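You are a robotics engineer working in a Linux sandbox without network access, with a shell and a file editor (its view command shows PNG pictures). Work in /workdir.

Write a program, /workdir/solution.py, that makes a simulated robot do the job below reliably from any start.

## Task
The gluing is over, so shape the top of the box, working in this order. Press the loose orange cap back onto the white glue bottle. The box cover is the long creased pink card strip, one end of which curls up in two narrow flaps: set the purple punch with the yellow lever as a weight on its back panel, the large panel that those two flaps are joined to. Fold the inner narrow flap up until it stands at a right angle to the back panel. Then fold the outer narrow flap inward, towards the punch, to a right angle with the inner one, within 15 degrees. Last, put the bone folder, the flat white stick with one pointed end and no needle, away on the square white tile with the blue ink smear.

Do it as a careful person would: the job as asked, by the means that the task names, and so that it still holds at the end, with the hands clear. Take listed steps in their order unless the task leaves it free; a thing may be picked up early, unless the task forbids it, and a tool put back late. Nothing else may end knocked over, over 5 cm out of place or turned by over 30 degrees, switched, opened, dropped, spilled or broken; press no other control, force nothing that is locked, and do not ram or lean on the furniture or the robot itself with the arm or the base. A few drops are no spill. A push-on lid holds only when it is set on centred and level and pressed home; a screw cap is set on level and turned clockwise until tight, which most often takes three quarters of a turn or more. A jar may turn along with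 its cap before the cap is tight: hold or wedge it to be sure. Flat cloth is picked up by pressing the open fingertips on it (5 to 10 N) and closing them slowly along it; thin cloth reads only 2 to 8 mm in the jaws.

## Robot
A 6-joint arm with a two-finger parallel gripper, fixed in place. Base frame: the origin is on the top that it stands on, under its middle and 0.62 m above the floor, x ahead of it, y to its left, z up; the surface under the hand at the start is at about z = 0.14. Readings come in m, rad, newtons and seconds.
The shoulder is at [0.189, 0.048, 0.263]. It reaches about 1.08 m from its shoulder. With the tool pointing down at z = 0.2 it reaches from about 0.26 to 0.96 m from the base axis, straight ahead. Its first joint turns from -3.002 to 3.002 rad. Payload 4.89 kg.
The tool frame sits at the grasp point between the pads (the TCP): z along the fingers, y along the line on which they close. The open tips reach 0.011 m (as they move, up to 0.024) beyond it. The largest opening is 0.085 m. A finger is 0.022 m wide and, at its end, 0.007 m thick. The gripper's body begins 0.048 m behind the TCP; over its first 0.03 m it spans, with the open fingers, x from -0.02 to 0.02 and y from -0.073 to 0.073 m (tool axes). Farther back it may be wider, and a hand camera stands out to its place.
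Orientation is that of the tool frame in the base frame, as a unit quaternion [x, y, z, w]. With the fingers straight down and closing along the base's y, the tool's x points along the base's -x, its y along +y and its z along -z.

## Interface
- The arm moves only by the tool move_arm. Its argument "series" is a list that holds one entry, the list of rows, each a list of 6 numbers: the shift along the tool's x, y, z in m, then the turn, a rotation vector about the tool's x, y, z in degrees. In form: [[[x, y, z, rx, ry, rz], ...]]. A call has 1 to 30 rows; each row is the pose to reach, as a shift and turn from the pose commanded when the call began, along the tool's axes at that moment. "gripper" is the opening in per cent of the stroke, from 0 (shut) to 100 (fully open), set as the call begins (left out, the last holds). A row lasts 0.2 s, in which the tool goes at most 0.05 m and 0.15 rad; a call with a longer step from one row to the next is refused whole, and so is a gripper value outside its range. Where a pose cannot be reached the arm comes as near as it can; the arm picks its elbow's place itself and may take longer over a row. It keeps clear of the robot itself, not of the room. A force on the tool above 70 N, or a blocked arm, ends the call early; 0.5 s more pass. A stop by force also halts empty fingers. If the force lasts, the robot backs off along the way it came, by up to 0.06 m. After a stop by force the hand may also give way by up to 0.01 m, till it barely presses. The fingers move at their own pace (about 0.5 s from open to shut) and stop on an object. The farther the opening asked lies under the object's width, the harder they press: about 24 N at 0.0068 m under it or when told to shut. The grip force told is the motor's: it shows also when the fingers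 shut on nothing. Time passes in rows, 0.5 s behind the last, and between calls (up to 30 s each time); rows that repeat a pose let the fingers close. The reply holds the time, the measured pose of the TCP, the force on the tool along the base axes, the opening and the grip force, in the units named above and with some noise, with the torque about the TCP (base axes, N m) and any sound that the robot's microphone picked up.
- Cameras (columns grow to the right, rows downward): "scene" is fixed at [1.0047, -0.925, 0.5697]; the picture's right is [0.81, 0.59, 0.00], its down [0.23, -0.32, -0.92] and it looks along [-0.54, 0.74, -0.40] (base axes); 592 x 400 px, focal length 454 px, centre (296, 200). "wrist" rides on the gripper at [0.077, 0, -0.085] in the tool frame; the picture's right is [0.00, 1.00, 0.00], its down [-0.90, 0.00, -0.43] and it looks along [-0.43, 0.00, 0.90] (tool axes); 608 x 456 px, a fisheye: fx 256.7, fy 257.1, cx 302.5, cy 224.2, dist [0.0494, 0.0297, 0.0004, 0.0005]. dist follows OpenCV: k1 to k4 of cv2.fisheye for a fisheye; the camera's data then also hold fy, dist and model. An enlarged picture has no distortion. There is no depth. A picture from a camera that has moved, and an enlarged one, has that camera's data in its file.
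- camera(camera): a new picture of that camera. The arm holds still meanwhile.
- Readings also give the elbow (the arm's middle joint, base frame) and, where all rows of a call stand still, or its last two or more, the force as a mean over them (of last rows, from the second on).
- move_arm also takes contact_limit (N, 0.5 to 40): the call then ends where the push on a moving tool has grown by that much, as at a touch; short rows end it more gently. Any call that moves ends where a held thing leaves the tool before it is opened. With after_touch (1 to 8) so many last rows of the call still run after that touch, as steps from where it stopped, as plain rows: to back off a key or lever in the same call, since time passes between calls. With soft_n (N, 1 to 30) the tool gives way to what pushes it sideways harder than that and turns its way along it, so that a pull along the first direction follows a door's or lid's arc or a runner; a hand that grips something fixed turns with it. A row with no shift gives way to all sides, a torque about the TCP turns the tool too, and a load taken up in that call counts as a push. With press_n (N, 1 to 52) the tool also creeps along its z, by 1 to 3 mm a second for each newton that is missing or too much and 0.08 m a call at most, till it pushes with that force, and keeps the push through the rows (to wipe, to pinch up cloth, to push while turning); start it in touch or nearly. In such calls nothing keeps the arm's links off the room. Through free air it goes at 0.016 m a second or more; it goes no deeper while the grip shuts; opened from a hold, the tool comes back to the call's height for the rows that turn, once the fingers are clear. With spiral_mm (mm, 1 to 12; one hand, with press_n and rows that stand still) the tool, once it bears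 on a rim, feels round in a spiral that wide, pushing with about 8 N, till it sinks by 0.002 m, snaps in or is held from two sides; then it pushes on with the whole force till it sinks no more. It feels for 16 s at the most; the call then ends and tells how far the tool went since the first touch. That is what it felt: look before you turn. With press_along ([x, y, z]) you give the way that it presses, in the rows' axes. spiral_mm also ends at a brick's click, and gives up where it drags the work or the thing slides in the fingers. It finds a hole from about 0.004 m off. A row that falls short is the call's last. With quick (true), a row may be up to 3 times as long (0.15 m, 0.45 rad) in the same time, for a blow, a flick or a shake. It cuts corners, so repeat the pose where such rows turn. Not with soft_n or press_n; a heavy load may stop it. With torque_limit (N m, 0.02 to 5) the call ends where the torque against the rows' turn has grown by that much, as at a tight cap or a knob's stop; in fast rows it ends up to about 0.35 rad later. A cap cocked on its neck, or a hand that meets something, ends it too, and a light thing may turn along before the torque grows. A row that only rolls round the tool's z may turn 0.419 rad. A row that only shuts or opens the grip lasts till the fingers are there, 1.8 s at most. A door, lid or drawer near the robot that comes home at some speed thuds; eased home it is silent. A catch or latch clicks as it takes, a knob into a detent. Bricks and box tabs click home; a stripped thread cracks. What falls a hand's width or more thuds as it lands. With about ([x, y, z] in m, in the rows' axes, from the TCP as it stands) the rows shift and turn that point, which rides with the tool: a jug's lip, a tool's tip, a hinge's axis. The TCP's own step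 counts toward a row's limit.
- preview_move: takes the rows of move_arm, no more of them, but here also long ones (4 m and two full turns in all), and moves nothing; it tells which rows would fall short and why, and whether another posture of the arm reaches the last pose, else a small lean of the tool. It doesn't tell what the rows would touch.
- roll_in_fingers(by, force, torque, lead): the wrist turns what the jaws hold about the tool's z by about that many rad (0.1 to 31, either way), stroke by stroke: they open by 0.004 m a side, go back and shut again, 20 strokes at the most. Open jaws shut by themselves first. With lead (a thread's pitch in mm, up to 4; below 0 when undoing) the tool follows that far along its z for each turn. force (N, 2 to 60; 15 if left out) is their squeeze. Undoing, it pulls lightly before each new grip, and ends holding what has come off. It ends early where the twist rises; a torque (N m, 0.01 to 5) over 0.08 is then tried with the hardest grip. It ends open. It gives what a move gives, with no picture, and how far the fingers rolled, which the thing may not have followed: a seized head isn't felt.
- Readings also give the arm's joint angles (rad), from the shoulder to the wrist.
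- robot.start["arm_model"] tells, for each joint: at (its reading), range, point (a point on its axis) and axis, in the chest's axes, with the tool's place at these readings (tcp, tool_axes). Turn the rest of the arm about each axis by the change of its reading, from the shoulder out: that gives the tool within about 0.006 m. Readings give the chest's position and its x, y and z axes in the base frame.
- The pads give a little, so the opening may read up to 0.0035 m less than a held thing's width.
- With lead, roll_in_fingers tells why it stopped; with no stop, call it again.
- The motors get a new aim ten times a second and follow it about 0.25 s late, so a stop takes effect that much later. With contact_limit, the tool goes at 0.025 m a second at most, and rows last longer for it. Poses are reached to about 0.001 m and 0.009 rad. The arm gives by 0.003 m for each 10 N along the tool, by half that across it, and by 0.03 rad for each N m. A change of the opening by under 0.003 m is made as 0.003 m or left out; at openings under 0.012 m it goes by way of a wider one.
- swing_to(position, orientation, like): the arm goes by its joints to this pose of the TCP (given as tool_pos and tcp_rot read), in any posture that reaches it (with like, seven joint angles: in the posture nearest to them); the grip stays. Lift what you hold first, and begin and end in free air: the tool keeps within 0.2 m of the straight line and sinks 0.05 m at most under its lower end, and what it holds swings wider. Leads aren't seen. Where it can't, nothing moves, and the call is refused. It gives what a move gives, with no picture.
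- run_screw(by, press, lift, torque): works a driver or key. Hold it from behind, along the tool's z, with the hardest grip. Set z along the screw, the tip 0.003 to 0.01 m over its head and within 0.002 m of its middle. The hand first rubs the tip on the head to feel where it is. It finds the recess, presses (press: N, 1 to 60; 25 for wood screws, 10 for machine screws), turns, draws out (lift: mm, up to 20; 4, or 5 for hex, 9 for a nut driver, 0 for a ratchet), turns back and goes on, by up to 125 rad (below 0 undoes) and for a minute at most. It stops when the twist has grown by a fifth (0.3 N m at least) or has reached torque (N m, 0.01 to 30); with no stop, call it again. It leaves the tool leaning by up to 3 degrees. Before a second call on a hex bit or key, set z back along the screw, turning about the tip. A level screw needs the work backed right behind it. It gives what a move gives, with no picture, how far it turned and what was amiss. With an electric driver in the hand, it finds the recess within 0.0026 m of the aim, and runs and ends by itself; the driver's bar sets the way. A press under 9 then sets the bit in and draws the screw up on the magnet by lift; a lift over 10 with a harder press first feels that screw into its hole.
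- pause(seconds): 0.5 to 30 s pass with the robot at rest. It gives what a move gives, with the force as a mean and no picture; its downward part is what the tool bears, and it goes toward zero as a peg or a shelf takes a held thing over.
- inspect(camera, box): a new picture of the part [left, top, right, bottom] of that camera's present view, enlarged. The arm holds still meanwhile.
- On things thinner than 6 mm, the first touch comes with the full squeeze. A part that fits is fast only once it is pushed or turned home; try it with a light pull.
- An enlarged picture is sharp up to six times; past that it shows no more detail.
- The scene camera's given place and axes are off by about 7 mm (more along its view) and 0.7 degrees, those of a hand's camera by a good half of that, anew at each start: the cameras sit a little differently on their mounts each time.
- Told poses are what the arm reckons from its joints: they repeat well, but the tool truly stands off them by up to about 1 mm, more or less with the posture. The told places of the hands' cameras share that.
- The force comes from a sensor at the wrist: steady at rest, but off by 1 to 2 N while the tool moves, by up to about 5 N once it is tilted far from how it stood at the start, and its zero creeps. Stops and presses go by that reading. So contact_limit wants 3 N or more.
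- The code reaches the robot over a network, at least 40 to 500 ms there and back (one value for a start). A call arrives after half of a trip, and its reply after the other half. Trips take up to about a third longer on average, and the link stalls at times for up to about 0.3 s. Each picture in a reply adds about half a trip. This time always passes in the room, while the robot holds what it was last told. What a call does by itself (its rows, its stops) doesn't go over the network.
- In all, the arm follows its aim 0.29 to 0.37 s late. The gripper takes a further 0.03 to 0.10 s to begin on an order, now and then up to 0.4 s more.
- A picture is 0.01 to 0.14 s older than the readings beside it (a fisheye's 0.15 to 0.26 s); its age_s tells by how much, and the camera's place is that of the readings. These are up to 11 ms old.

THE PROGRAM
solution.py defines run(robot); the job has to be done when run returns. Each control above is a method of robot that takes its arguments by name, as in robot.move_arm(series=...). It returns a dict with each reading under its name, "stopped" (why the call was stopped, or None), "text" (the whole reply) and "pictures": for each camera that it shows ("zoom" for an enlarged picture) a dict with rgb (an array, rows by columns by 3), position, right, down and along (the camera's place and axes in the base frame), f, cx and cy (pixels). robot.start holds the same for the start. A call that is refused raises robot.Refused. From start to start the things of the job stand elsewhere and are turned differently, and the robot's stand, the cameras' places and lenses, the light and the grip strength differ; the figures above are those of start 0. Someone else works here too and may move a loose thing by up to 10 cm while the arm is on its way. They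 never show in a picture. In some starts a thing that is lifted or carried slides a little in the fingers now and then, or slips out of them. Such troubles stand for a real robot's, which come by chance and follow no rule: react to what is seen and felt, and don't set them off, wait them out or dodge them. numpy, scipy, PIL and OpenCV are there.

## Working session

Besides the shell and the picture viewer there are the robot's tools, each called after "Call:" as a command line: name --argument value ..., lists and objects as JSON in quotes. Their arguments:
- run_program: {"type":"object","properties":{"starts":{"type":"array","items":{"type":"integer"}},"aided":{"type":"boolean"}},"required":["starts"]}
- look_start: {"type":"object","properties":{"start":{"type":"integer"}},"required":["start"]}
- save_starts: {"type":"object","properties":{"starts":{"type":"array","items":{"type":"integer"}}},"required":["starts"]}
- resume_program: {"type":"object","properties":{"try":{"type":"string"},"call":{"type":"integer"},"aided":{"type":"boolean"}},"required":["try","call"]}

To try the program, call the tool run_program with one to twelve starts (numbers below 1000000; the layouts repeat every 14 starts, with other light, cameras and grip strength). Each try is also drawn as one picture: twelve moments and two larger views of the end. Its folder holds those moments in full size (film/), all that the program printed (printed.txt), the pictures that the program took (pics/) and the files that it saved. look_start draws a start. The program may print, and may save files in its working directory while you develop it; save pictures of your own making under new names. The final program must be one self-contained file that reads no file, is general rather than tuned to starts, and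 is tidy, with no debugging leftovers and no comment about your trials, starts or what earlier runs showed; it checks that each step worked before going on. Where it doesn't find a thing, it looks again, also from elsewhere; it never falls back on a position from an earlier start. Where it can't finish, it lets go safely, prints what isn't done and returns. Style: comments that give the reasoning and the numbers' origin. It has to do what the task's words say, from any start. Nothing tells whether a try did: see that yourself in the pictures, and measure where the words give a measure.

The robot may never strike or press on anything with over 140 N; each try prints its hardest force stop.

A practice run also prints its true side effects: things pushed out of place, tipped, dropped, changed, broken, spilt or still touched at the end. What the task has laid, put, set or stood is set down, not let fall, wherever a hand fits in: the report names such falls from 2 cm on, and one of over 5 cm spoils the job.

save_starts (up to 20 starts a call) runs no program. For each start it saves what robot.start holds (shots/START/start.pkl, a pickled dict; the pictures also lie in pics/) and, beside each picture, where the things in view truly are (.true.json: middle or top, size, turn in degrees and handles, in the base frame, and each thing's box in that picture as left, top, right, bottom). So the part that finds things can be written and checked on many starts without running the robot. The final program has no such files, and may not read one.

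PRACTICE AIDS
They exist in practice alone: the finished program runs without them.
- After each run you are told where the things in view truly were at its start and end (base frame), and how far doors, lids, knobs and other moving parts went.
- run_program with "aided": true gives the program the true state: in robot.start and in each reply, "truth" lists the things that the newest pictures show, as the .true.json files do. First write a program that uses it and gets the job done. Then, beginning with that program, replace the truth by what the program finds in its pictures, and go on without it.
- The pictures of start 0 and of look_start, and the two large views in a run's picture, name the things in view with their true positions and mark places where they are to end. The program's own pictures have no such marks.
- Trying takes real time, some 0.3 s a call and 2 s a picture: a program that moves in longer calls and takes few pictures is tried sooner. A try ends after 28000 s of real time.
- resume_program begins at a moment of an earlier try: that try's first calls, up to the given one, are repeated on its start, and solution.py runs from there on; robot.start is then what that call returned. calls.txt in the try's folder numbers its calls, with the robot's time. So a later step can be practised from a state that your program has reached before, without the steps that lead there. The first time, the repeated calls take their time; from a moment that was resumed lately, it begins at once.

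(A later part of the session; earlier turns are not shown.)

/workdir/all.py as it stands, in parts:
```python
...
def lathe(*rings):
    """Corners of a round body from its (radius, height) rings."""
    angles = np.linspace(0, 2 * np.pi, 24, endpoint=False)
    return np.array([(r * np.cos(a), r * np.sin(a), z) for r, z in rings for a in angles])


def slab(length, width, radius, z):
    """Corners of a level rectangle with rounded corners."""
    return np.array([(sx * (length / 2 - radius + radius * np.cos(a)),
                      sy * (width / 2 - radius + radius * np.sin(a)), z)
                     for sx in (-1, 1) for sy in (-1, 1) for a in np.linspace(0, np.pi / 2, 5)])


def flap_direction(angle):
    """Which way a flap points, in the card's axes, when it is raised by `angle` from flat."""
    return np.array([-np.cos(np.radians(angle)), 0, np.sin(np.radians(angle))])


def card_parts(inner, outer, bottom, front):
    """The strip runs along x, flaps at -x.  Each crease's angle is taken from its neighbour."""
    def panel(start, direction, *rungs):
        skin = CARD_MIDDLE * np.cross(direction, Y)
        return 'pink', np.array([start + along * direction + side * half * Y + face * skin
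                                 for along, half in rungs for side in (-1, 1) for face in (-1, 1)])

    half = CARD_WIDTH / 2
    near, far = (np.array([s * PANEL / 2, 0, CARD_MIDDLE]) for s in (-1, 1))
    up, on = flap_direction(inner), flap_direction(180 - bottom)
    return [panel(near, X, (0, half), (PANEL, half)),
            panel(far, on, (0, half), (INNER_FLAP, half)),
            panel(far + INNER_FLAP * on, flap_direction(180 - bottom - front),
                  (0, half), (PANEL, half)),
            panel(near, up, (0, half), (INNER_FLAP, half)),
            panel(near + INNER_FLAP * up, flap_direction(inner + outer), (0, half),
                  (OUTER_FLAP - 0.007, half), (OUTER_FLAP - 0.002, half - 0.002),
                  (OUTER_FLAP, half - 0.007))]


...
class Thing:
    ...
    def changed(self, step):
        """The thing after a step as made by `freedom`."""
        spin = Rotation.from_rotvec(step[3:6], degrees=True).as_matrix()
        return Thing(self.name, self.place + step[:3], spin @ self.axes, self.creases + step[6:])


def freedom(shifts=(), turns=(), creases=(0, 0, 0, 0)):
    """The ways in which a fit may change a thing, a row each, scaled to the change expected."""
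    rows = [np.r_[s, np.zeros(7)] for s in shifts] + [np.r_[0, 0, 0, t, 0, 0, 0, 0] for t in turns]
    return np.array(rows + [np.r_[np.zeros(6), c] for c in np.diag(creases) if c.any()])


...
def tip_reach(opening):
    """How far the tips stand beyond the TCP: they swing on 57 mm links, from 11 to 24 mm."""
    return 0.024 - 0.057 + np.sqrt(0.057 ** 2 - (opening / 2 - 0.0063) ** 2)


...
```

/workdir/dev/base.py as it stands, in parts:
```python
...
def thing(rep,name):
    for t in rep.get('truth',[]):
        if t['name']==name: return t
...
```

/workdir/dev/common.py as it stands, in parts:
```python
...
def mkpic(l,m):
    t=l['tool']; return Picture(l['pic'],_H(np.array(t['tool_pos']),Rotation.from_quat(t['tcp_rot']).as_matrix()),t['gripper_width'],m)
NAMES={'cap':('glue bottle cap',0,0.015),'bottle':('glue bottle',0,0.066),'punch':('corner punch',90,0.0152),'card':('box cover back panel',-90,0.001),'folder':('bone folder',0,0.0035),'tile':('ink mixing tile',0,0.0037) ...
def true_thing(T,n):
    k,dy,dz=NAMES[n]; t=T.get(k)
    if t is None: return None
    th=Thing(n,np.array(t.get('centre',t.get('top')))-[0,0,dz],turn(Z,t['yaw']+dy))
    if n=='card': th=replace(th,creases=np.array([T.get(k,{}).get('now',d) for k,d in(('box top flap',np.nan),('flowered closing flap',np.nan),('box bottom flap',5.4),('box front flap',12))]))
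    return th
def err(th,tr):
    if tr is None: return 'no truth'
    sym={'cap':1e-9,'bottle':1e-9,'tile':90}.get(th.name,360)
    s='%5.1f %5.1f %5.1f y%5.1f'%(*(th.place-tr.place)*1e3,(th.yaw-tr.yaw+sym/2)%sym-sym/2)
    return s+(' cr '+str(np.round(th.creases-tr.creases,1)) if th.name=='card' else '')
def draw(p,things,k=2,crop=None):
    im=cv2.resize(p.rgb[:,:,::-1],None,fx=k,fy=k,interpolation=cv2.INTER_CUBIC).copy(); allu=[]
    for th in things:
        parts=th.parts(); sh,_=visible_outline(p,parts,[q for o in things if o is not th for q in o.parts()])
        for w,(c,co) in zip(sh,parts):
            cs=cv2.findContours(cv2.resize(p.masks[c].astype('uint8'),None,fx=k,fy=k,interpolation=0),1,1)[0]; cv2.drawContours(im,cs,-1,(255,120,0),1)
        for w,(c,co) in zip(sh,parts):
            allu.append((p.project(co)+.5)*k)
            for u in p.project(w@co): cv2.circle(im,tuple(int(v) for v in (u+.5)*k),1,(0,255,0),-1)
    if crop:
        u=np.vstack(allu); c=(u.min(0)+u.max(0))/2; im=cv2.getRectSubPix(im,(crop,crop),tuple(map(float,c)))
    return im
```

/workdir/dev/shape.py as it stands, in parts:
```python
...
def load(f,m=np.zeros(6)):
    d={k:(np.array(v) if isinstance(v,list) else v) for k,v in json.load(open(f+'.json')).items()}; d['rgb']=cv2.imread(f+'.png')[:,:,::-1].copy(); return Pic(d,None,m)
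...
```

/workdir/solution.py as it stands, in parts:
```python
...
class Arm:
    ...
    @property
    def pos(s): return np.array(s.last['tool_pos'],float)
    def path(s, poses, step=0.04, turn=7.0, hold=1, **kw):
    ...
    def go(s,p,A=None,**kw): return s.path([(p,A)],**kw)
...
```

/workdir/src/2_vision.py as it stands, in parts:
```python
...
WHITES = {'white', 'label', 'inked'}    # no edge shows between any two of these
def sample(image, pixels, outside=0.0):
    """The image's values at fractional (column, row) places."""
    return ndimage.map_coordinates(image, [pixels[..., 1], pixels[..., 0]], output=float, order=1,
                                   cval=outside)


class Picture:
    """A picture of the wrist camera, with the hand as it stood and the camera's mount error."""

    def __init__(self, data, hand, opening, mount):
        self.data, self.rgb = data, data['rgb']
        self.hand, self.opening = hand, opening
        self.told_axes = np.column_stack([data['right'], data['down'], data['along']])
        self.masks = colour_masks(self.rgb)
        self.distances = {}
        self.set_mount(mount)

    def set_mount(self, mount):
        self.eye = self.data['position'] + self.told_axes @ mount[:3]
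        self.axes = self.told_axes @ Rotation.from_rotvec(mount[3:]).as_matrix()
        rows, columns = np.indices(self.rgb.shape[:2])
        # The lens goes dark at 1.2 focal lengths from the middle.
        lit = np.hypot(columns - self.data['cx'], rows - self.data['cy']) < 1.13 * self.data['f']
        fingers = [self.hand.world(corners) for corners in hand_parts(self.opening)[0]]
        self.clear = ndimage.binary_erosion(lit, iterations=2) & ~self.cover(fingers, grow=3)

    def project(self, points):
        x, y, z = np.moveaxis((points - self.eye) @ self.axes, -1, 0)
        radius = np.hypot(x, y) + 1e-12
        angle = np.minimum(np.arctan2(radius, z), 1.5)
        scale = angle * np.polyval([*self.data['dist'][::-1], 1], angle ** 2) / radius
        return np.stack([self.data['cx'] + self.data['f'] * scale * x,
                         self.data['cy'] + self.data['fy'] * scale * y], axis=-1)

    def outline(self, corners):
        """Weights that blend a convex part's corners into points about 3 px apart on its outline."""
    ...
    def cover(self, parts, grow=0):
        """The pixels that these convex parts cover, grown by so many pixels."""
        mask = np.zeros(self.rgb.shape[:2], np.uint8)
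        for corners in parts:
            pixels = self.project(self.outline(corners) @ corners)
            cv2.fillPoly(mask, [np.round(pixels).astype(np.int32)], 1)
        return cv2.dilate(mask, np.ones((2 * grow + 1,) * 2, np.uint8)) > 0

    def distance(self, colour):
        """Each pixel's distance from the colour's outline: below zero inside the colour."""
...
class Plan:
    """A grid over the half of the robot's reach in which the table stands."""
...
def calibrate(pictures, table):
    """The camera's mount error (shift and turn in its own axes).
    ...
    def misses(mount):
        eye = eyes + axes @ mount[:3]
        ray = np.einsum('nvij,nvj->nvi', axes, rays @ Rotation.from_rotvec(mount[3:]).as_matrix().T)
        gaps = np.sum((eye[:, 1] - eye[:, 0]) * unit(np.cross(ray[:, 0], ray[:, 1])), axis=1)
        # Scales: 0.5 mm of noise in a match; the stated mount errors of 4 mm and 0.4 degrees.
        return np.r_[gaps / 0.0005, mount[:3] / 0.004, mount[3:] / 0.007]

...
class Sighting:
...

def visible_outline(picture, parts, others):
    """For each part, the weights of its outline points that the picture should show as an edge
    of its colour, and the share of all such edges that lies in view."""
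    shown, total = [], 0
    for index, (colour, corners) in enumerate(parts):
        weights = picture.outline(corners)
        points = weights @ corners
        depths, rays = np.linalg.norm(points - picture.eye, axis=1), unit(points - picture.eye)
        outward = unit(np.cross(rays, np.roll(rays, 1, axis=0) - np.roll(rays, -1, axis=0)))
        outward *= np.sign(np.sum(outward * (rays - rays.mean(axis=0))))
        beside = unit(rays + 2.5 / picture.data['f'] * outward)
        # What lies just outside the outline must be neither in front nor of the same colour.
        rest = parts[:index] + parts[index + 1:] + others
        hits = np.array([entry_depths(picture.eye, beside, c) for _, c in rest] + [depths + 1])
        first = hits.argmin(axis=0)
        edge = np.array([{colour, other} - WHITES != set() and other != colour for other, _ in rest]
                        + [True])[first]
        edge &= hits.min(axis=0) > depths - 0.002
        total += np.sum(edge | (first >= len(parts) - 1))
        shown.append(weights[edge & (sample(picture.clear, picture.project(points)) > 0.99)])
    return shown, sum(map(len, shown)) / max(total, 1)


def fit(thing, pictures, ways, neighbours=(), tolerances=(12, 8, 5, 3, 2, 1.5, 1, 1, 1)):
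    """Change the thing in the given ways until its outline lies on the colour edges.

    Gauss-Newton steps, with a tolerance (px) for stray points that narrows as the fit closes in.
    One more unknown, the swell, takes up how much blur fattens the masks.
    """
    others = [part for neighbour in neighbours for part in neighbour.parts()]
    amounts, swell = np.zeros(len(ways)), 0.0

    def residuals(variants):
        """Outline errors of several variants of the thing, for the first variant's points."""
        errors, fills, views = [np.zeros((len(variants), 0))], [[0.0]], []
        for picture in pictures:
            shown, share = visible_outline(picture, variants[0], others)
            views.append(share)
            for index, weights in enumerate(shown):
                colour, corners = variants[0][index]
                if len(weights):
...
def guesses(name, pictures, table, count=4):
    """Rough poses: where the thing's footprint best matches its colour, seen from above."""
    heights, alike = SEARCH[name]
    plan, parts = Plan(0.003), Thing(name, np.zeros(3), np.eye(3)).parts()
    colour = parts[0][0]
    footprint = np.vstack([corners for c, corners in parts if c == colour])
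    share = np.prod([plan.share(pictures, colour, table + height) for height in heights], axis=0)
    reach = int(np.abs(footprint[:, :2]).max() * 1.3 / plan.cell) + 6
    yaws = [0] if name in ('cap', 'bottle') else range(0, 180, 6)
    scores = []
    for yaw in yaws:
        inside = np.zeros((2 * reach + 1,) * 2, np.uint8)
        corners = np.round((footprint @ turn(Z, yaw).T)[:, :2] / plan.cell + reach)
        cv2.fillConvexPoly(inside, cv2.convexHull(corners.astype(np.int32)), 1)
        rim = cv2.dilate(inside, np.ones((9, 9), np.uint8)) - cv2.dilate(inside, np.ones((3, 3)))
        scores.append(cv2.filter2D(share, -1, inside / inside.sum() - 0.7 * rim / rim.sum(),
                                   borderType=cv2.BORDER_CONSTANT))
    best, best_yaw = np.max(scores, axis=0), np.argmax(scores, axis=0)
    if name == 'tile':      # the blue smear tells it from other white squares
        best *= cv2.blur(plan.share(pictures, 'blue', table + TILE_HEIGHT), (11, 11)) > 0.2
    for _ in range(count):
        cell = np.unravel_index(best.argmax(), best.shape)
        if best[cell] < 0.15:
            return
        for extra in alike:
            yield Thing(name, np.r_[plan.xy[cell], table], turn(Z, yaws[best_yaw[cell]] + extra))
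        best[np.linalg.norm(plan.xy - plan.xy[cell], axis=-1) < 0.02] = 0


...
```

```bash
cd /workdir; cat > src/0_head.py <<'E'
"""Cap the glue, weight the box cover, fold its two flaps, put the bone folder away.

Everything is located with the wrist camera.  Its mount is first calibrated on the texture of what
lies on the table; then the known shape of each thing is fitted to the colour outlines in the
pictures.  Each step looks again just before it acts, checks its result, and is repeated if need be.

Units are metres, newtons and degrees; places are in the base frame.
"""
import copy
import itertools
from dataclasses import dataclass, field, replace
from functools import cached_property, lru_cache

import cv2
import numpy as np
from scipy import ndimage
from scipy.optimize import least_squares
from scipy.spatial import ConvexHull
from scipy.spatial.transform import Rotation

X, Y, Z = np.eye(3)


class Setback(Exception):
    """An attempt went wrong in a way that a fresh look and another attempt may mend."""


def unit(v):
    return v / np.linalg.norm(v, axis=-1, keepdims=True)


def turn(axis, degrees):
    return Rotation.from_rotvec(np.radians(degrees) * axis).as_matrix()


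def heading(v):
    return float(np.degrees(np.arctan2(v[1], v[0])))


def wrap(degrees):
    return (degrees + 180) % 360 - 180


def apart(one, other):
    """The level distance between the places of two things or poses."""
    return float(np.linalg.norm((one.place - other.place)[:2]))


class Frame:
    """Anything with a `place` and `axes` (columns: its own x, y and z)."""

    def world(self, points):
        return np.asarray(points) @ self.axes.T + self.place

    def local(self, points):
        return (np.asarray(points) - self.place) @ self.axes

    def shifted(self, by):
        return replace(self, place=self.place + by)


E
cat > src/1_shapes.py <<'E'
# ------------------------------------------------------------------------------------------------
# Shapes.  Sizes were measured in rectified close-up pictures.  A thing's origin is the middle of
# its underside, and it is made of convex parts.
# ------------------------------------------------------------------------------------------------
CAP_HEIGHT, CAP_WIDTH = 0.030, 0.017
BOTTLE_HEIGHT = 0.132                  # to the nozzle's tip
CAP_SEAT = 0.107                       # rim of the pressed-on cap above the bottle's foot
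PUNCH_LENGTH, PUNCH_WIDTH = 0.064, 0.069
FOLDER_WIDTH, FOLDER_HEIGHT = 0.020, 0.007
TILE_SIDE, TILE_HEIGHT = 0.108, 0.007
CARD_WIDTH, PANEL = 0.080, 0.092       # the back panel and the front panel are equally long
INNER_FLAP, OUTER_FLAP = 0.035, 0.025  # the strip between the two panels is like the inner flap
CARD_THICKNESS = 0.001
HINGE = np.array([-PANEL / 2, 0, CARD_THICKNESS / 2])   # middle of the inner flap's crease
FULL_OPENING = 0.085
FINGER_HALF = 0.011                    # half a finger's width


class Part:
    """A convex body of one colour, given by its corners."""

    def __init__(self, colour, corners):
        self.colour, self.corners = colour, np.asarray(corners, float)
        self.middle = self.corners.mean(axis=0)
        self.radius = np.linalg.norm(self.corners - self.middle, axis=1).max()

    def placed(self, frame):
        return Part(self.colour, frame.world(self.corners))

    @cached_property
    def faces(self):
        planes = np.unique(ConvexHull(self.corners).equations.round(6), axis=0)
        return planes[:, :3], planes[:, 3]

    def heights(self, points):
        """How far each point lies above each face: below zero for all faces if it is inside."""
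        normals, offsets = self.faces
        return points @ normals.T + offsets

    def gap(self, points, most):
        """A lower bound, up to `most`, of the distance from the nearest of the points."""
        near = points[np.sum((points - self.middle) ** 2, axis=1) < (self.radius + most) ** 2]
        return self.heights(near).max(axis=1).min(initial=most)

    def entry_depths(self, eye, rays):
        """How far along each ray from the eye it enters the part; infinite where it misses."""
        sight = self.middle - eye
        if np.max(rays @ sight) ** 2 < sight @ sight - self.radius ** 2:
            return np.full(len(rays), np.inf)
        slopes = rays @ self.faces[0].T + 1e-12
        depths = -self.heights(eye) / slopes
        enter = np.where(slopes < 0, depths, 0).max(axis=1)
        return np.where(enter < np.where(slopes > 0, depths, np.inf).min(axis=1), enter, np.inf)

    @cached_property
    def surface(self):
        """Points all over the part, about 4 mm apart."""
        ticks = [np.arange(axis.min(), axis.max() + 0.004, 0.004) for axis in self.corners.T]
        grid = np.stack(np.meshgrid(*ticks), axis=-1).reshape(-1, 3)
        heights = self.heights(grid)
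        height = heights.max(axis=1, keepdims=True)
        return (grid - height * self.faces[0][heights.argmax(axis=1)])[np.abs(height[:, 0]) < 0.0025]


def lathe(*rings):
    """Corners of a round body from its (radius, height) rings."""
    angles = np.linspace(0, 2 * np.pi, 24, endpoint=False)
    return np.array([(r * np.cos(a), r * np.sin(a), z) for r, z in rings for a in angles])


def slab(length, width, radius, z):
    """Corners of a level rectangle with rounded corners."""
    return np.array([(sx * (length / 2 - radius + radius * np.cos(a)),
                      sy * (width / 2 - radius + radius * np.sin(a)), z)
                     for sx in (-1, 1) for sy in (-1, 1) for a in np.linspace(0, np.pi / 2, 5)])


def flap_direction(angle):
    """Which way a flap points, in the card's axes, when it is raised by `angle` from flat."""
    return np.array([-np.cos(np.radians(angle)), 0, np.sin(np.radians(angle))])


def card_parts(inner, outer, bottom, front):
    """The strip runs along x, flaps at -x.  Each crease's angle is taken from its neighbour."""
    def panel(start, direction, *rungs):
        skin = CARD_THICKNESS / 2 * np.array([-direction[2], 0, direction[0]])
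        return Part('pink', [start + along * direction + side * half * Y + face * skin
                             for along, half in rungs for side in (-1, 1) for face in (-1, 1)])

    half, far = CARD_WIDTH / 2, HINGE + PANEL * X
    up, on = flap_direction(inner), flap_direction(180 - bottom)
    return [panel(HINGE, X, (0, half), (PANEL, half)),
            panel(far, on, (0, half), (INNER_FLAP, half)),
            panel(far + INNER_FLAP * on, flap_direction(180 - bottom - front),
                  (0, half), (PANEL, half)),
            panel(HINGE, up, (0, half), (INNER_FLAP, half)),
            panel(HINGE + INNER_FLAP * up, flap_direction(inner + outer), (0, half),
                  (OUTER_FLAP - 0.007, half), (OUTER_FLAP - 0.002, half - 0.002),
                  (OUTER_FLAP, half - 0.007))]


CAP_CORNERS = lathe((CAP_WIDTH / 2, 0), (CAP_WIDTH / 2, CAP_HEIGHT))
BOTTLE_PARTS = [Part('label', lathe((0.0165, 0.001), (0.0175, 0.004), (0.0175, 0.082), (0.011, 0.094))),
                Part('orange', lathe((0.011, 0.094), (0.011, 0.106)))]
RIGID_PARTS = {
    'cap': [Part('orange', CAP_CORNERS)],
    'bottle': BOTTLE_PARTS + [Part('white', lathe((0.0062, 0.106), (0.0045, 0.120),
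                                                  (0.001, BOTTLE_HEIGHT)))],
    'capped bottle': BOTTLE_PARTS + [Part('orange', CAP_CORNERS + CAP_SEAT * Z)],
    # The lever rises towards +x.  The punch's dark sole shows no colour and is left out.
    'punch': [Part('purple', np.vstack([
                  slab(PUNCH_LENGTH - 2 * inset, PUNCH_WIDTH - 2 * inset, 0.017 - inset, z)
                  for inset, z in ((0, 0.009), (0, 0.022), (0.0025, 0.028), (0.008, 0.0305))])),
              Part('yellow', np.vstack([
                  slab(0.032, 0.029, 0.008, z) @ turn(Y, -17).T + (0.028, 0, 0.035)
                  for z in (-0.002, 0.002)]))],
    # The pointed end is at +x.  The lower half of the sides lies in shade.
    'folder': [Part('white', [(x, side * half, z)
                              for x, half in ((-0.0885, 0.0095), (0.04, 0.0102), (0.06, 0.009),
                                              (0.075, 0.0055), (0.0885, 0.001))
                              for side in (-1, 1) for z in (0.004, FOLDER_HEIGHT - 0.001)])],
    'tile': [Part('inked', np.vstack([slab(TILE_SIDE, TILE_SIDE, 0.002, z)
                                      for z in (0.002, TILE_HEIGHT)]))],
}


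@dataclass(frozen=True, eq=False)
class Thing(Frame):
    shape: str
    place: np.ndarray = field(default_factory=lambda: np.zeros(3))
    axes: np.ndarray = field(default_factory=lambda: np.eye(3))
    # The card's creases: inner flap, outer flap, and the two at the far end.  The default, a
    # loosely curled strip, is only where a fit begins.
    creases: np.ndarray = field(default_factory=lambda: np.array([25.0, 55.0, 5.0, 10.0]))

    @property
    def yaw(self):
        return heading(self.axes[:, 0])

    @property
    def tilt(self):
        return float(np.degrees(np.arccos(np.clip(self.axes[2, 2], -1, 1))))

    @cached_property
    def parts(self):
        own = card_parts(*self.creases) if self.shape == 'card' else RIGID_PARTS[self.shape]
        return [part.placed(self) for part in own]

    def changed(self, step):
        """The thing after a step as made by `freedom`."""
        spin = Rotation.from_rotvec(step[3:6], degrees=True).as_matrix()
        return Thing(self.shape, self.place + step[:3], spin @ self.axes, self.creases + step[6:])

    def seen_from(self, frame):
        return replace(self, place=frame.local(self.place), axes=frame.axes.T @ self.axes)

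    def riding(self, frame):
        """The thing, given in this frame's terms, in the base frame."""
        return replace(self, place=frame.world(self.place), axes=frame.axes @ self.axes)


def freedom(shifts=(), turns=(), creases=(0, 0, 0, 0)):
    """The ways in which a fit may change a thing, a row each, scaled to the change expected."""
    rows = [np.r_[s, np.zeros(7)] for s in shifts] + [np.r_[0, 0, 0, t, 0, 0, 0, 0] for t in turns]
    return np.array(rows + [np.r_[np.zeros(6), c] for c in np.diag(creases) if c.any()])


def tip_reach(opening):
    """How far the tips stand beyond the TCP: they swing on 57 mm links, from 11 to 24 mm."""
    return 0.024 - 0.057 + np.sqrt(0.057 ** 2 - (opening / 2 - 0.0063) ** 2)


@lru_cache(maxsize=None)
def hand_parts(opening):
    """The hand in the tool frame: the parts that its camera sees, and the rest."""
    def prism(x_range, outline):
        return Part('black', [(x, y, z) for y, z in outline for x in x_range])

    def block(x_range, half, z_range):
        return prism(x_range, itertools.product((-half, half), z_range))

    gap, tip = opening / 2, tip_reach(opening)
    seen = [block((-0.02, 0.02), 0.03, (-0.05, -0.08))]
    for s in (-1, 1):
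        seen.append(prism((-FINGER_HALF, FINGER_HALF),
                          [(s * gap, tip), (s * (gap + 0.007), tip), (s * (gap + 0.013), tip - 0.007),
                           (s * (gap + 0.013), tip - 0.04), (s * gap, tip - 0.04)]))
        seen.append(prism((-0.018, 0.018),
                          [(s * gap, tip - 0.04), (s * (gap + 0.031), tip - 0.042),
                           (s * (0.062 + 0.25 * gap), -0.06 - 0.4 * gap),
                           (s * (0.058 + 0.25 * gap), -0.072 - 0.5 * gap), (s * 0.005, -0.09)]))
    unseen = [Part('black', lathe((0.04, -0.1), (0.045, -0.24))[::2]),   # motor housing and flange
              block((-0.056, -0.033), 0.018, (-0.08, -0.122)),           # plug box
              block((0.04, 0.1), 0.02, (-0.083, -0.12))]                 # camera and bracket
    return seen, unseen


E
python3 - <<'E'
s=open('/workdir/src/2_vision.py').read()
def rep(a,b):
    global s
    assert a in s,a
    s=s.replace(a,b)
rep('''    """A picture of the wrist camera, with the hand as it stood and the camera's mount error."""
''','''    """A picture of the wrist camera, with the hand as it stood and the camera's mount error.
    `clear` marks the pixels that are lit and not hidden by the hand."""
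''')
rep('''        lit = np.hypot(columns - self.data['cx'], rows - self.data['cy']) < 1.13 * self.data['f']
        fingers = [self.hand.world(corners) for corners in hand_parts(self.opening)[0]]
        self.clear = ndimage.binary_erosion(lit, iterations=2) & ~self.cover(fingers, grow=3)
''','''        lit = np.hypot(columns - self.data['cx'], rows - self.data['cy']) < 1.13 * self.data['f']
        fingers = [part.placed(self.hand) for part in hand_parts(self.opening)[0]]
        self.clear = ndimage.binary_erosion(lit, iterations=2) & ~self.cover(fingers, grow=3)

    def past(self, held):
        """The same picture without the pixels of a thing in the hand."""
        other = copy.copy(self)
        other.clear = self.clear & ~self.cover(held.riding(self.hand).parts, grow=8)
        return other
''')
rep('''        for corners in parts:
            pixels = self.project(self.outline(corners) @ corners)''','''        for part in parts:
            pixels = self.project(self.outline(part.corners) @ part.corners)''')
a=s.index("def visible_outline")
s=s[:a]+'''def visible_outline(picture, parts, others):
    """For each part, the weights of its outline points that the picture should show as an edge
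    of its colour, and the share of all such edges that lies in view."""
    shown, total = [], 0
    for part in parts:
        weights = picture.outline(part.corners)
        points = weights @ part.corners
        depths, rays = np.linalg.norm(points - picture.eye, axis=1), unit(points - picture.eye)
        outward = unit(np.cross(rays, np.roll(rays, 1, axis=0) - np.roll(rays, -1, axis=0)))
        outward *= np.sign(np.sum(outward * (rays - rays.mean(axis=0))))
        beside = unit(rays + 2.5 / picture.data['f'] * outward)
        # What lies just outside the outline must be neither in front nor of a like colour.
        rest = [other for other in parts + others if other is not part]
        hits = np.array([other.entry_depths(picture.eye, beside) for other in rest] + [depths + 1])
        alike = WHITES if part.colour in WHITES else {part.colour}
        first = hits.argmin(axis=0)
        edge = np.array([other.colour not in alike for other in rest] + [True])[first]
        edge &= hits.min(axis=0) > depths - 0.002
        total += np.sum(edge | (first >= len(parts) - 1))
        shown.append(weights[edge & (sample(picture.clear, picture.project(points)) > 0.99)])
    return shown, sum(map(len, shown)) / max(total, 1)


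def fit(thing, pictures, ways, neighbours=()):
    """Change the thing in the given ways until its outline lies on the colour edges.

    Gauss-Newton steps, with a tolerance (px) for stray points that narrows as the fit closes in.
    One more unknown, the swell, takes up how much blur fattens the masks.
    """
    others = [part for neighbour in neighbours for part in neighbour.parts]
    amounts, swell = np.zeros(len(ways)), 0.0

    def residuals(variants):
        """Outline errors of several variants of the thing, for the first variant's points."""
        errors, fills, views = [np.zeros((len(variants), 0))], [[0.0]], []
        for picture in pictures:
            shown, share = visible_outline(picture, variants[0].parts, others)
            views.append(share)
            for index, (part, weights) in enumerate(zip(variants[0].parts, shown)):
                if len(weights):
                    points = weights @ np.array([each.parts[index].corners for each in variants])
                    errors.append(sample(picture.distance(part.colour), picture.project(points)))
                    inward = picture.project(0.8 * points[0] + 0.2 * part.middle)
                    fills.append(sample(picture.masks[part.colour], inward))
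        return np.hstack(errors), np.concatenate(fills).mean(), max(views)

    for tolerance in (12, 8, 5, 3, 2, 1.5, 1, 1, 1):
        nudges = np.vstack([np.zeros(len(ways)), 0.02 * np.eye(len(ways))])
        errors = residuals([thing.changed((amounts + n) @ ways) for n in nudges])[0]
        slopes = np.column_stack([(errors[1:] - errors[0]).T / 0.02, np.ones(errors.shape[1])])
        # Neighbouring points err alike, so each counts a fifth against the prior.
        weights = 0.2 / (1 + ((errors[0] + swell) / tolerance) ** 2) ** 2
        prior = np.r_[np.ones(len(ways)), 25 * tolerance ** 2]
        step = np.linalg.solve(slopes.T * weights @ slopes + np.diag(prior),
                               -slopes.T @ (weights * (errors[0] + swell))
                               - prior * np.r_[amounts, swell])
        amounts, swell = amounts + step[:-1], float(np.clip(swell + step[-1], -1, 1))
    fitted = thing.changed(amounts @ ways)
    errors, filled, in_view = residuals([fitted])
    on_edge = np.sum(np.abs(errors + swell) < 1.8) / max(errors.size, 30)
    return Sighting(fitted, float(on_edge * filled), in_view)


# What a search looks for: the heights at which a thing's first part shows, and the turns after
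# which its footprint looks about the same (none for a round thing).
SEARCH = {'cap': ((0.015,), ()), 'bottle': ((0.03, 0.055, 0.08), ()), 'tile': ((0.007,), (0,)),
          'punch': ((0.022,), (0, 90, 180, 270)), 'card': ((0.005,), (0, 180)),
          'folder': ((0.004,), (0, 180))}


def guesses(name, model, pictures, table, within):
    """Rough poses of a thing like `model`, up to `within` from it: where its footprint best
    matches its colour, seen from above."""
    heights, alike = SEARCH[name]
    plan, parts = Plan(0.003), Thing(model.shape, creases=model.creases).parts
    colour = parts[0].colour
    footprint = np.vstack([part.corners for part in parts if part.colour == colour])
    share = np.prod([plan.share(pictures, colour, table + height) for height in heights], axis=0)
    reach = int(np.abs(footprint[:, :2]).max() * 1.3 / plan.cell) + 6
    yaws, scores = range(0, 360 if name == 'card' else 180, 6) if alike else [0], []
    for yaw in yaws:
        inside = np.zeros((2 * reach + 1,) * 2, np.uint8)
        corners = np.round((footprint @ turn(Z, yaw).T)[:, :2] / plan.cell + reach)
        cv2.fillConvexPoly(inside, cv2.convexHull(corners.astype(np.int32)), 1)
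        rim = cv2.dilate(inside, np.ones((9, 9), np.uint8)) - cv2.dilate(inside, np.ones((3, 3)))
        scores.append(cv2.filter2D(share, -1, inside / inside.sum() - 0.7 * rim / rim.sum(),
                                   borderType=cv2.BORDER_CONSTANT))
    best, best_yaw = np.max(scores, axis=0), np.argmax(scores, axis=0)
    best[np.linalg.norm(plan.xy - model.place[:2], axis=-1) > within] = 0
    if name == 'tile':      # the blue smear tells it from other white squares
        best *= cv2.blur(plan.share(pictures, 'blue', table + TILE_HEIGHT), (11, 11)) > 0.2
    least = max(0.15, 0.5 * best.max())
    for _ in range(4):
        cell = np.unravel_index(best.argmax(), best.shape)
        if best[cell] < least:
            return
        for extra in alike or (0,):
            yield replace(model, place=np.r_[plan.xy[cell], table],
                          axes=turn(Z, yaws[best_yaw[cell]] + extra))
        best[np.linalg.norm(plan.xy - plan.xy[cell], axis=-1) < 0.03] = 0


def on_table(name):
    """The freedom of a thing that stands on the table."""
    return freedom([0.02 * X, 0.02 * Y], [15 * Z] if SEARCH[name][1] else [],
                   (10, 10, 3, 3) if name == 'card' else (0, 0, 0, 0))


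'''
rep("yaws, scores = range(0, 360 if name == 'card' else 180, 6) if alike else [0], []","yaws, scores = range(0, 180, 6) if alike else [0], []")
rep('''        for extra in alike or (0,):
            yield replace(model, place=np.r_[plan.xy[cell], table],
                          axes=turn(Z, yaws[best_yaw[cell]] + extra))
''','''        for extra in alike or (0,):
            axes = turn(Z, yaws[best_yaw[cell]] + extra)
            yield replace(model, place=np.r_[plan.xy[cell], table] - axes @ middle, axes=axes)
''')
rep('''    share = np.prod([plan.share''','''    middle = (footprint.min(axis=0) + footprint.max(axis=0)) / 2 * X * (name == 'card')
    footprint = footprint - middle
    share = np.prod([plan.share''')
rep(" * X * (name == 'card')"," * X")
open('/workdir/src/2_vision.py','w').write(s)
s=open('/workdir/dev/common.py').read()
a=s.index('def draw'); 
s=s[:a]+'''def draw(p,things,k=2,crop=None):
    im=cv2.resize(p.rgb[:,:,::-1],None,fx=k,fy=k,interpolation=cv2.INTER_CUBIC).copy(); allu=[]
    for th in things:
        parts=th.parts; sh,_=visible_outline(p,parts,[q for o in things if o is not th for q in o.parts])
        for w,q in zip(sh,parts):
            cs=cv2.findContours(cv2.resize(p.masks[q.colour].astype('uint8'),None,fx=k,fy=k,interpolation=0),1,1)[0]; cv2.drawContours(im,cs,-1,(255,120,0),1)
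        for w,q in zip(sh,parts):
            if th is things[0]: allu.append((p.project(q.corners)+.5)*k)
            for u in p.project(w@q.corners): cv2.circle(im,tuple(int(v) for v in (u+.5)*k),1,(0,255,0),-1)
    if crop:
        u=np.vstack(allu); c=(u.min(0)+u.max(0))/2; im=cv2.getRectSubPix(im,(crop,crop),tuple(map(float,c)))
    return im
'''
s=s.replace("th.name","th.shape").replace("t['gripper_width'],m)","round(t['gripper_width'],3),m)")
open('/workdir/dev/common.py','w').write(s)
E
cat > dev/t1.py <<'E'
exec(open('dev/common.py').read())
M=pickle.load(open('dev/mounts6.pkl','rb'))
for s in range(12):
    log=pickle.load(open(f'runs/006_start{s}/log.pkl','rb')); T=log[-1]['truth']; t0=time.time()
    pics=[mkpic(l,M[s]) for l in log if l['tag']=='survey']; known=[]; print(s,end=' ')
    for n in ['bottle','punch','card','tile','folder','cap']:
        t0=time.time(); r=sorted([fit(g,pics,on_table(n),known) for g in guesses(n,Thing(n),pics,0.14,9)],key=lambda x:-x.score); known.append(r[0].thing)
        print('  %-7s'%n,err(r[0].thing,true_thing(T,n)),np.round([x.score for x in r[:4]],2),len(r),'%.1fs'%(time.time()-t0))
    if s>=int(sys.argv[1]): break
E
python3 dev/t1.py 4
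```

```text
0   bottle   -0.5  -0.0   0.0 y  0.0 [0.82 0.11 0.09 0.06] 4 0.7s
  punch     0.3  -0.4   0.2 y  2.2 [0.87 0.36 0.27 0.27] 8 0.9s
  card     -0.4   0.1   0.0 y  0.1 cr [ 2.5 18.4  0.2 -1.1] [0.9  0.78 0.64 0.63] 8 1.7s
  tile     -1.1  -0.9  -0.3 y  0.3 [1.   0.8  0.43 0.29] 4 0.5s
  folder    0.7  -0.1   0.5 y -0.1 [0.92 0.83 0.74 0.67] 8 0.5s
  cap      -0.5  -0.9   0.0 y  0.0 [0.97 0.53 0.21 0.05] 4 0.2s
1   bottle    0.0  -0.6   0.0 y -0.0 [0.65 0.09 0.09 0.07] 4 1.1s
  punch     0.2  -0.4   0.2 y  1.5 [0.9  0.41 0.29 0.28] 8 1.1s
  card     -0.6  -0.0   0.0 y -0.2 cr [ 2.2  8.7  0.6 -1.6] [0.9  0.72 0.69 0.65] 8 1.7s
  tile     -0.4   0.4  -0.3 y  0.5 [1.   0.74 0.74 0.22] 4 0.5s
  folder   -1.9   0.4   0.5 y  0.5 [0.99 0.96 0.93 0.85] 8 0.5s
  cap      -0.4  -1.3   0.0 y  0.0 [0.99 0.51 0.24 0.2 ] 4 0.2s
2   bottle    0.9   0.5   0.0 y -0.0 [0.75 0.14 0.09 0.03] 4 0.7s
  punch     1.2  -0.5   0.2 y  0.2 [0.9  0.34 0.26 0.26] 8 0.9s
  card      0.6   1.4   0.0 y -0.2 cr [ 1.9 26.1  0.5 -1.3] [0.94 0.64 0.63 0.6 ] 8 1.7s
  tile      1.2   0.3  -0.3 y  0.1 [1.   0.82 0.41 0.36] 4 0.5s
  folder    1.2   2.9   0.5 y  0.3 [0.85 0.72 0.69 0.69] 8 0.5s
  cap       0.6  -1.0   0.0 y  0.0 [0.85 0.45 0.42 0.17] 4 0.2s
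3   bottle   -0.3  -0.3   0.0 y  0.0 [0.81 0.11 0.09 0.08] 4 0.7s
  punch    -0.4  -0.3   0.2 y  0.8 [0.88 0.3  0.26 0.25] 8 0.9s
  card     -0.4   0.4   0.0 y -0.2 cr [ 3.5 -4.4  0.4 -1.6] [0.96 0.71 0.69 0.67] 8 1.7s
  tile     -0.4  -0.1  -0.3 y  0.7 [1.   0.74 0.41 0.28] 4 0.5s
  folder   -1.3   1.0   0.5 y -0.4 [0.97 0.85 0.83 0.71] 8 0.5s
  cap      -0.4  -1.0   0.0 y  0.0 [0.8  0.48 0.4  0.31] 4 0.2s
4   bottle    1.0  -0.7   0.0 y  0.0 [0.8  0.08 0.08 0.08] 4 0.7s
  punch     0.7  -1.2   0.2 y -0.4 [0.77 0.27 0.22 0.21] 8 0.8s
  card      1.0   0.2   0.0 y -0.2 cr [ 2.9 25.1  0.4 -1.8] [0.93 0.72 0.7  0.61] 8 1.7s
  tile      1.1  -0.6  -0.3 y  0.3 [0.99 0.99 0.99 0.75] 4 0.5s
  folder    2.2   1.9   0.5 y -0.0 [0.86 0.76 0.64 0.59] 8 0.5s
  cap       0.7  -1.7   0.0 y  0.0 [0.97 0.46 0.24 0.13] 4 0.2s
```

```bash
cd /workdir; cat > src/3_arm.py <<'E'
# ------------------------------------------------------------------------------------------------
# The arm.  Its lengths are those of robot.start["arm_model"].
# ------------------------------------------------------------------------------------------------
SHOULDER = np.array([0.06, 0.0, 0.263])     # where the first two joints' axes cross
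ARM_LENGTH = 0.425 + 0.392                  # upper arm and forearm, stretched
SIDE_STEP = 0.134                           # the hand stands this far left of the arm's plane
WRIST_LINK, HAND_LENGTH = 0.100, 0.242
MOST_TWIST = 165                            # the last joint ends at 175 degrees
CAMERA, CAMERA_SLANT = np.array([0.077, 0.0, -0.085]), 25.5     # in the tool frame


@dataclass(frozen=True, eq=False)
class Pose(Frame):
    """A pose of the hand.  With no yaw and no pitch the fingers point down, close along the
    base's y, and the camera is on the robot's side.  A pitch below zero leans the tips away from
    the camera's side.  The line on which the fingers close is always level."""
    place: np.ndarray
    yaw: float = 0.0
    pitch: float = 0.0

    @cached_property
    def axes(self):
        return turn(Z, self.yaw) @ np.diag([-1.0, 1.0, -1.0]) @ turn(Y, self.pitch)

    def putting(self, point, place):
        """The same attitude, with this point of the tool frame at that place."""
        return replace(self, place=place - self.axes @ point)

    @cached_property
    def bearing(self):
        """The first joint's angle."""
        wrist = self.world(-HAND_LENGTH * Z) - SHOULDER
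        return heading(wrist) - np.degrees(np.arcsin(SIDE_STEP / max(np.hypot(*wrist[:2]), SIDE_STEP)))

    @property
    def twist(self):
        """The last joint's angle, near enough."""
        return wrap(self.yaw - self.bearing)

    @cached_property
    def wrist(self):
        """The middles of the two wrist housings and of the forearm's end."""
        centre, left = self.world(-HAND_LENGTH * Z), turn(Z, self.bearing) @ Y
        root = centre - WRIST_LINK * unit(np.cross(self.axes[:, 2], left))
        return np.array([centre, root, root - SIDE_STEP * left])

    @property
    def slack(self):
        """How much the arm has to spare; 10 mm are kept back, as a stretched arm moves badly."""
        return ARM_LENGTH - 0.01 - np.linalg.norm(self.wrist[2] - SHOULDER)

    @property
    def reachable(self):
        return self.slack >= 0 and abs(self.twist) <= MOST_TWIST

    def raised(self, height):
        """The pose higher up, drawn in towards the robot as far as the arm's reach demands."""
        pose = self.shifted(height * Z)
        while pose.slack < 0:
            pose = pose.shifted((pose.slack - 0.001) * (turn(Z, pose.bearing) @ X))
        return pose


def between(poses, step, swing=7.0):
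    """Poses along the way through these, at most `step` and `swing` apart, without the first.
    The hand turns the way round that its last joint allows."""
    way = []
    for one, two in zip(poses, poses[1:]):
        start, end = (np.r_[pose.place, pose.bearing + pose.twist, pose.pitch] for pose in (one, two))
        count = max(np.linalg.norm((end - start)[:3]) / step, np.hypot(*(end - start)[3:]) / swing)
        rows = np.linspace(start, end, max(1, int(np.ceil(count))) + 1)[1:]
        way += [Pose(row[:3], *row[3:]).raised(0) for row in rows]
    return way


class Arm:
    """Turns poses into rows, and keeps the newest readings."""

    def __init__(self, robot):
        self.robot, self.readings = robot, robot.start

    @property
    def hand(self):
        return Thing('hand', np.array(self.readings['tool_pos'], float),
                     Rotation.from_quat(self.readings['tcp_rot']).as_matrix())

    @property
    def pose(self):
        hand = self.hand
        return Pose(hand.place, heading(hand.axes[:, 1]) - 90,
                    float(np.degrees(np.arcsin(hand.axes[2, 0]))))

    @property
    def opening(self):
        return round(float(np.clip(self.readings['gripper_width'], 0, FULL_OPENING)), 3)

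    def heard(self, *sounds):
        lines = [line for line in self.readings['text'].splitlines() if line.startswith('heard')]
        return any(sound in line for line in lines for sound in sounds)

    def follow(self, way, **options):
        """Go through the poses, a row each, and rest at the last.  Tells why it stopped, if so."""
        way = way + way[-1:]
        for first in range(0, len(way), 30):
            hand = self.hand
            rows = [[*hand.local(pose.place).tolist(),
                     *Rotation.from_matrix(hand.axes.T @ pose.axes).as_rotvec(degrees=True).tolist()]
                    for pose in way[first:first + 30]]
            self.readings = self.robot.move_arm(series=[rows], **options)
            if self.readings['stopped']:
                return self.readings['stopped']
        return None

    def move(self, *poses, step=0.04, **options):
        """Go through free air."""
        stopped = self.follow(between([self.pose, *poses], step), **options)
        if stopped or np.linalg.norm(self.pose.place - poses[-1].place) > 0.01:
            raise Setback(f'the arm did not get where it should ({stopped})')

    def feel(self, near, far, force):
        """Go to `near` and creep on to `far`, until something pushes back.  Tells if it did.
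        Rows of 1.5 mm keep the overshoot, which comes of the arm's lag, to a few newtons."""
        way = between([self.pose, near], 0.005) + between([near, far], 0.0015)
        return self.follow(way, contact_limit=force) is not None

    def set_opening(self, opening):
        self.follow([self.pose] * 3, gripper=100 * float(np.clip(opening / FULL_OPENING, 0, 1)))


# ------------------------------------------------------------------------------------------------
# Keeping clear
# ------------------------------------------------------------------------------------------------
AMPLE, SCANT = 0.015, 0.002     # more room than AMPLE is no better; less than SCANT is none


def cloud(things):
    return np.vstack([part.surface for thing in things for part in thing.parts] + [np.zeros((0, 3))])


def room(poses, parts, points):
    """The least gap, up to AMPLE, between the points and the parts riding with the hand or the
    arm's wrist, whose housings reach 60 mm from their middles."""
    least = AMPLE
    for pose in poses:
        local = pose.local(points)
        local = local[np.sum(local ** 2, axis=1) < 0.26 ** 2]
        for part in parts:
            least = part.gap(local, least) if least > 0 else least
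        high = points[points[:, 2] > pose.wrist[:, 2].min() - 0.06 - AMPLE]
        least = np.linalg.norm(high[:, None] - pose.wrist, axis=-1).min(initial=least + 0.06) - 0.06
    return least


def whole_hand(opening):
    return list(itertools.chain(*hand_parts(round(opening, 3))))


def column(pose):
    """The pose and the way straight down to it."""
    return [pose.raised(height) for height in (0, 0.015, 0.03, 0.06, 0.09, 0.12)]


def choose(options, room_for):
    """Of (cost, option) pairs, the option whose room less its cost is greatest; None if none has
    room.  A cost tells how much room one would give up to avoid the option."""
    best, best_worth = None, -np.inf
    for cost, option in sorted(options, key=lambda pair: pair[0]):
        if AMPLE - cost <= best_worth:
            break
        gap = room_for(option)
        if gap >= SCANT and gap - cost > best_worth:
            best, best_worth = option, gap - cost
    return best


@dataclass(frozen=True, eq=False)
class Grip:
    """A way to take a thing: where the tips' lowest edge is, in the thing's frame; the hand's yaw
    against the thing's; its pitch; and how far it is open on the way in."""
    spot: np.ndarray
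    yaw: float
    pitch: float
    opening: float

    def on(self, thing):
        edge = np.array([-FINGER_HALF * np.sign(self.pitch), 0, tip_reach(self.opening)])
        level = Thing(thing.shape, thing.place, turn(Z, thing.yaw))
        return Pose(thing.place, thing.yaw + self.yaw, self.pitch).putting(edge, level.world(self.spot))


E
cat > src/4_bench.py <<'E'
# ------------------------------------------------------------------------------------------------
# What is where, and how things are moved
# ------------------------------------------------------------------------------------------------
NAMES = ('bottle', 'punch', 'card', 'tile', 'folder', 'cap')    # the plainest to find come first
FOUND = 0.45            # right sightings score 0.55 to 1, most wrong ones under 0.3
ALOFT = 0.19            # TCP above the table at which the tips clear the bottle by 30 mm

# Looking round: (x, y, height of the TCP above the table, yaw, pitch).  The first ring sees the
# reachable table from all sides, as the calibration needs; the second fills in between and beyond.
RINGS = [[(0.60, -0.20, 0.26, 0, 0), (0.74, -0.42, 0.22, 0, 0), (0.62, -0.38, 0.22, 90, -15),
          (0.60, -0.30, 0.22, 0, -25), (0.62, -0.32, 0.23, -90, -10), (0.60, -0.36, 0.24, -170, 10)],
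         [(0.60, -0.55, 0.22, -90, 0), (0.42, -0.50, 0.24, -30, 0), (0.42, -0.22, 0.26, 60, 0),
          (0.58, -0.10, 0.28, 60, -10), (0.80, -0.25, 0.24, 0, -10), (0.76, -0.50, 0.20, -40, -15)]]


class Bench:
    """The table with its things as last seen, and the arm that looks at them and moves them."""

    def __init__(self, robot):
        self.robot, self.arm = robot, Arm(robot)
        self.table = 0.14           # as told; measured once the camera is calibrated
        self.mount = None
        self.things = {}
        self.held = None            # name, thing in the tool frame, pose at which it was taken
        self.overview = []

    def others(self, *names):
        return [thing for name, thing in self.things.items() if name not in names]

    # --- looking

    def photograph(self):
        data = self.robot.camera(camera='wrist')['pictures']['wrist']
        return Picture(data, self.arm.hand, self.arm.opening,
                       np.zeros(6) if self.mount is None else self.mount)

    def sight(self, name, pictures, within=None):
        """The best sighting of a thing, from its last place and from guesses `within` of that."""
        last = self.things.get(name)
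        seeds = [last] if last else []
        if within:
            seeds += guesses(name, last or Thing(name), pictures, self.table, within)
        sightings = [fit(seed, pictures, on_table(name), self.others(name)) for seed in seeds]
        return max(sightings, key=lambda sighting: sighting.score, default=None)

    def survey(self):
        """Look round until every thing is found."""
        pictures, missing = [], []
        for ring in RINGS:
            for x, y, height, yaw, pitch in ring:
                self.travel(Pose(np.array([x, y, self.table + height]), yaw, pitch), FULL_OPENING)
                pictures.append(self.photograph())
            first = self.mount is None
            if first:
                try:
                    self.mount = calibrate(pictures, self.table)
                except Setback:
                    missing = ['camera calibration']
                    continue
                for picture in pictures:
                    picture.set_mount(self.mount)
            self.overview, missing = pictures, []
            for name in NAMES:
                if name == 'cap' and self.things.get('bottle', Thing('')).shape == 'capped bottle':
                    continue
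                sighting = self.sight(name, pictures, within=np.inf)
                if sighting and sighting.score > FOUND:
                    self.things[name] = sighting.thing
                else:
                    missing.append(name)
            if not missing:
                return
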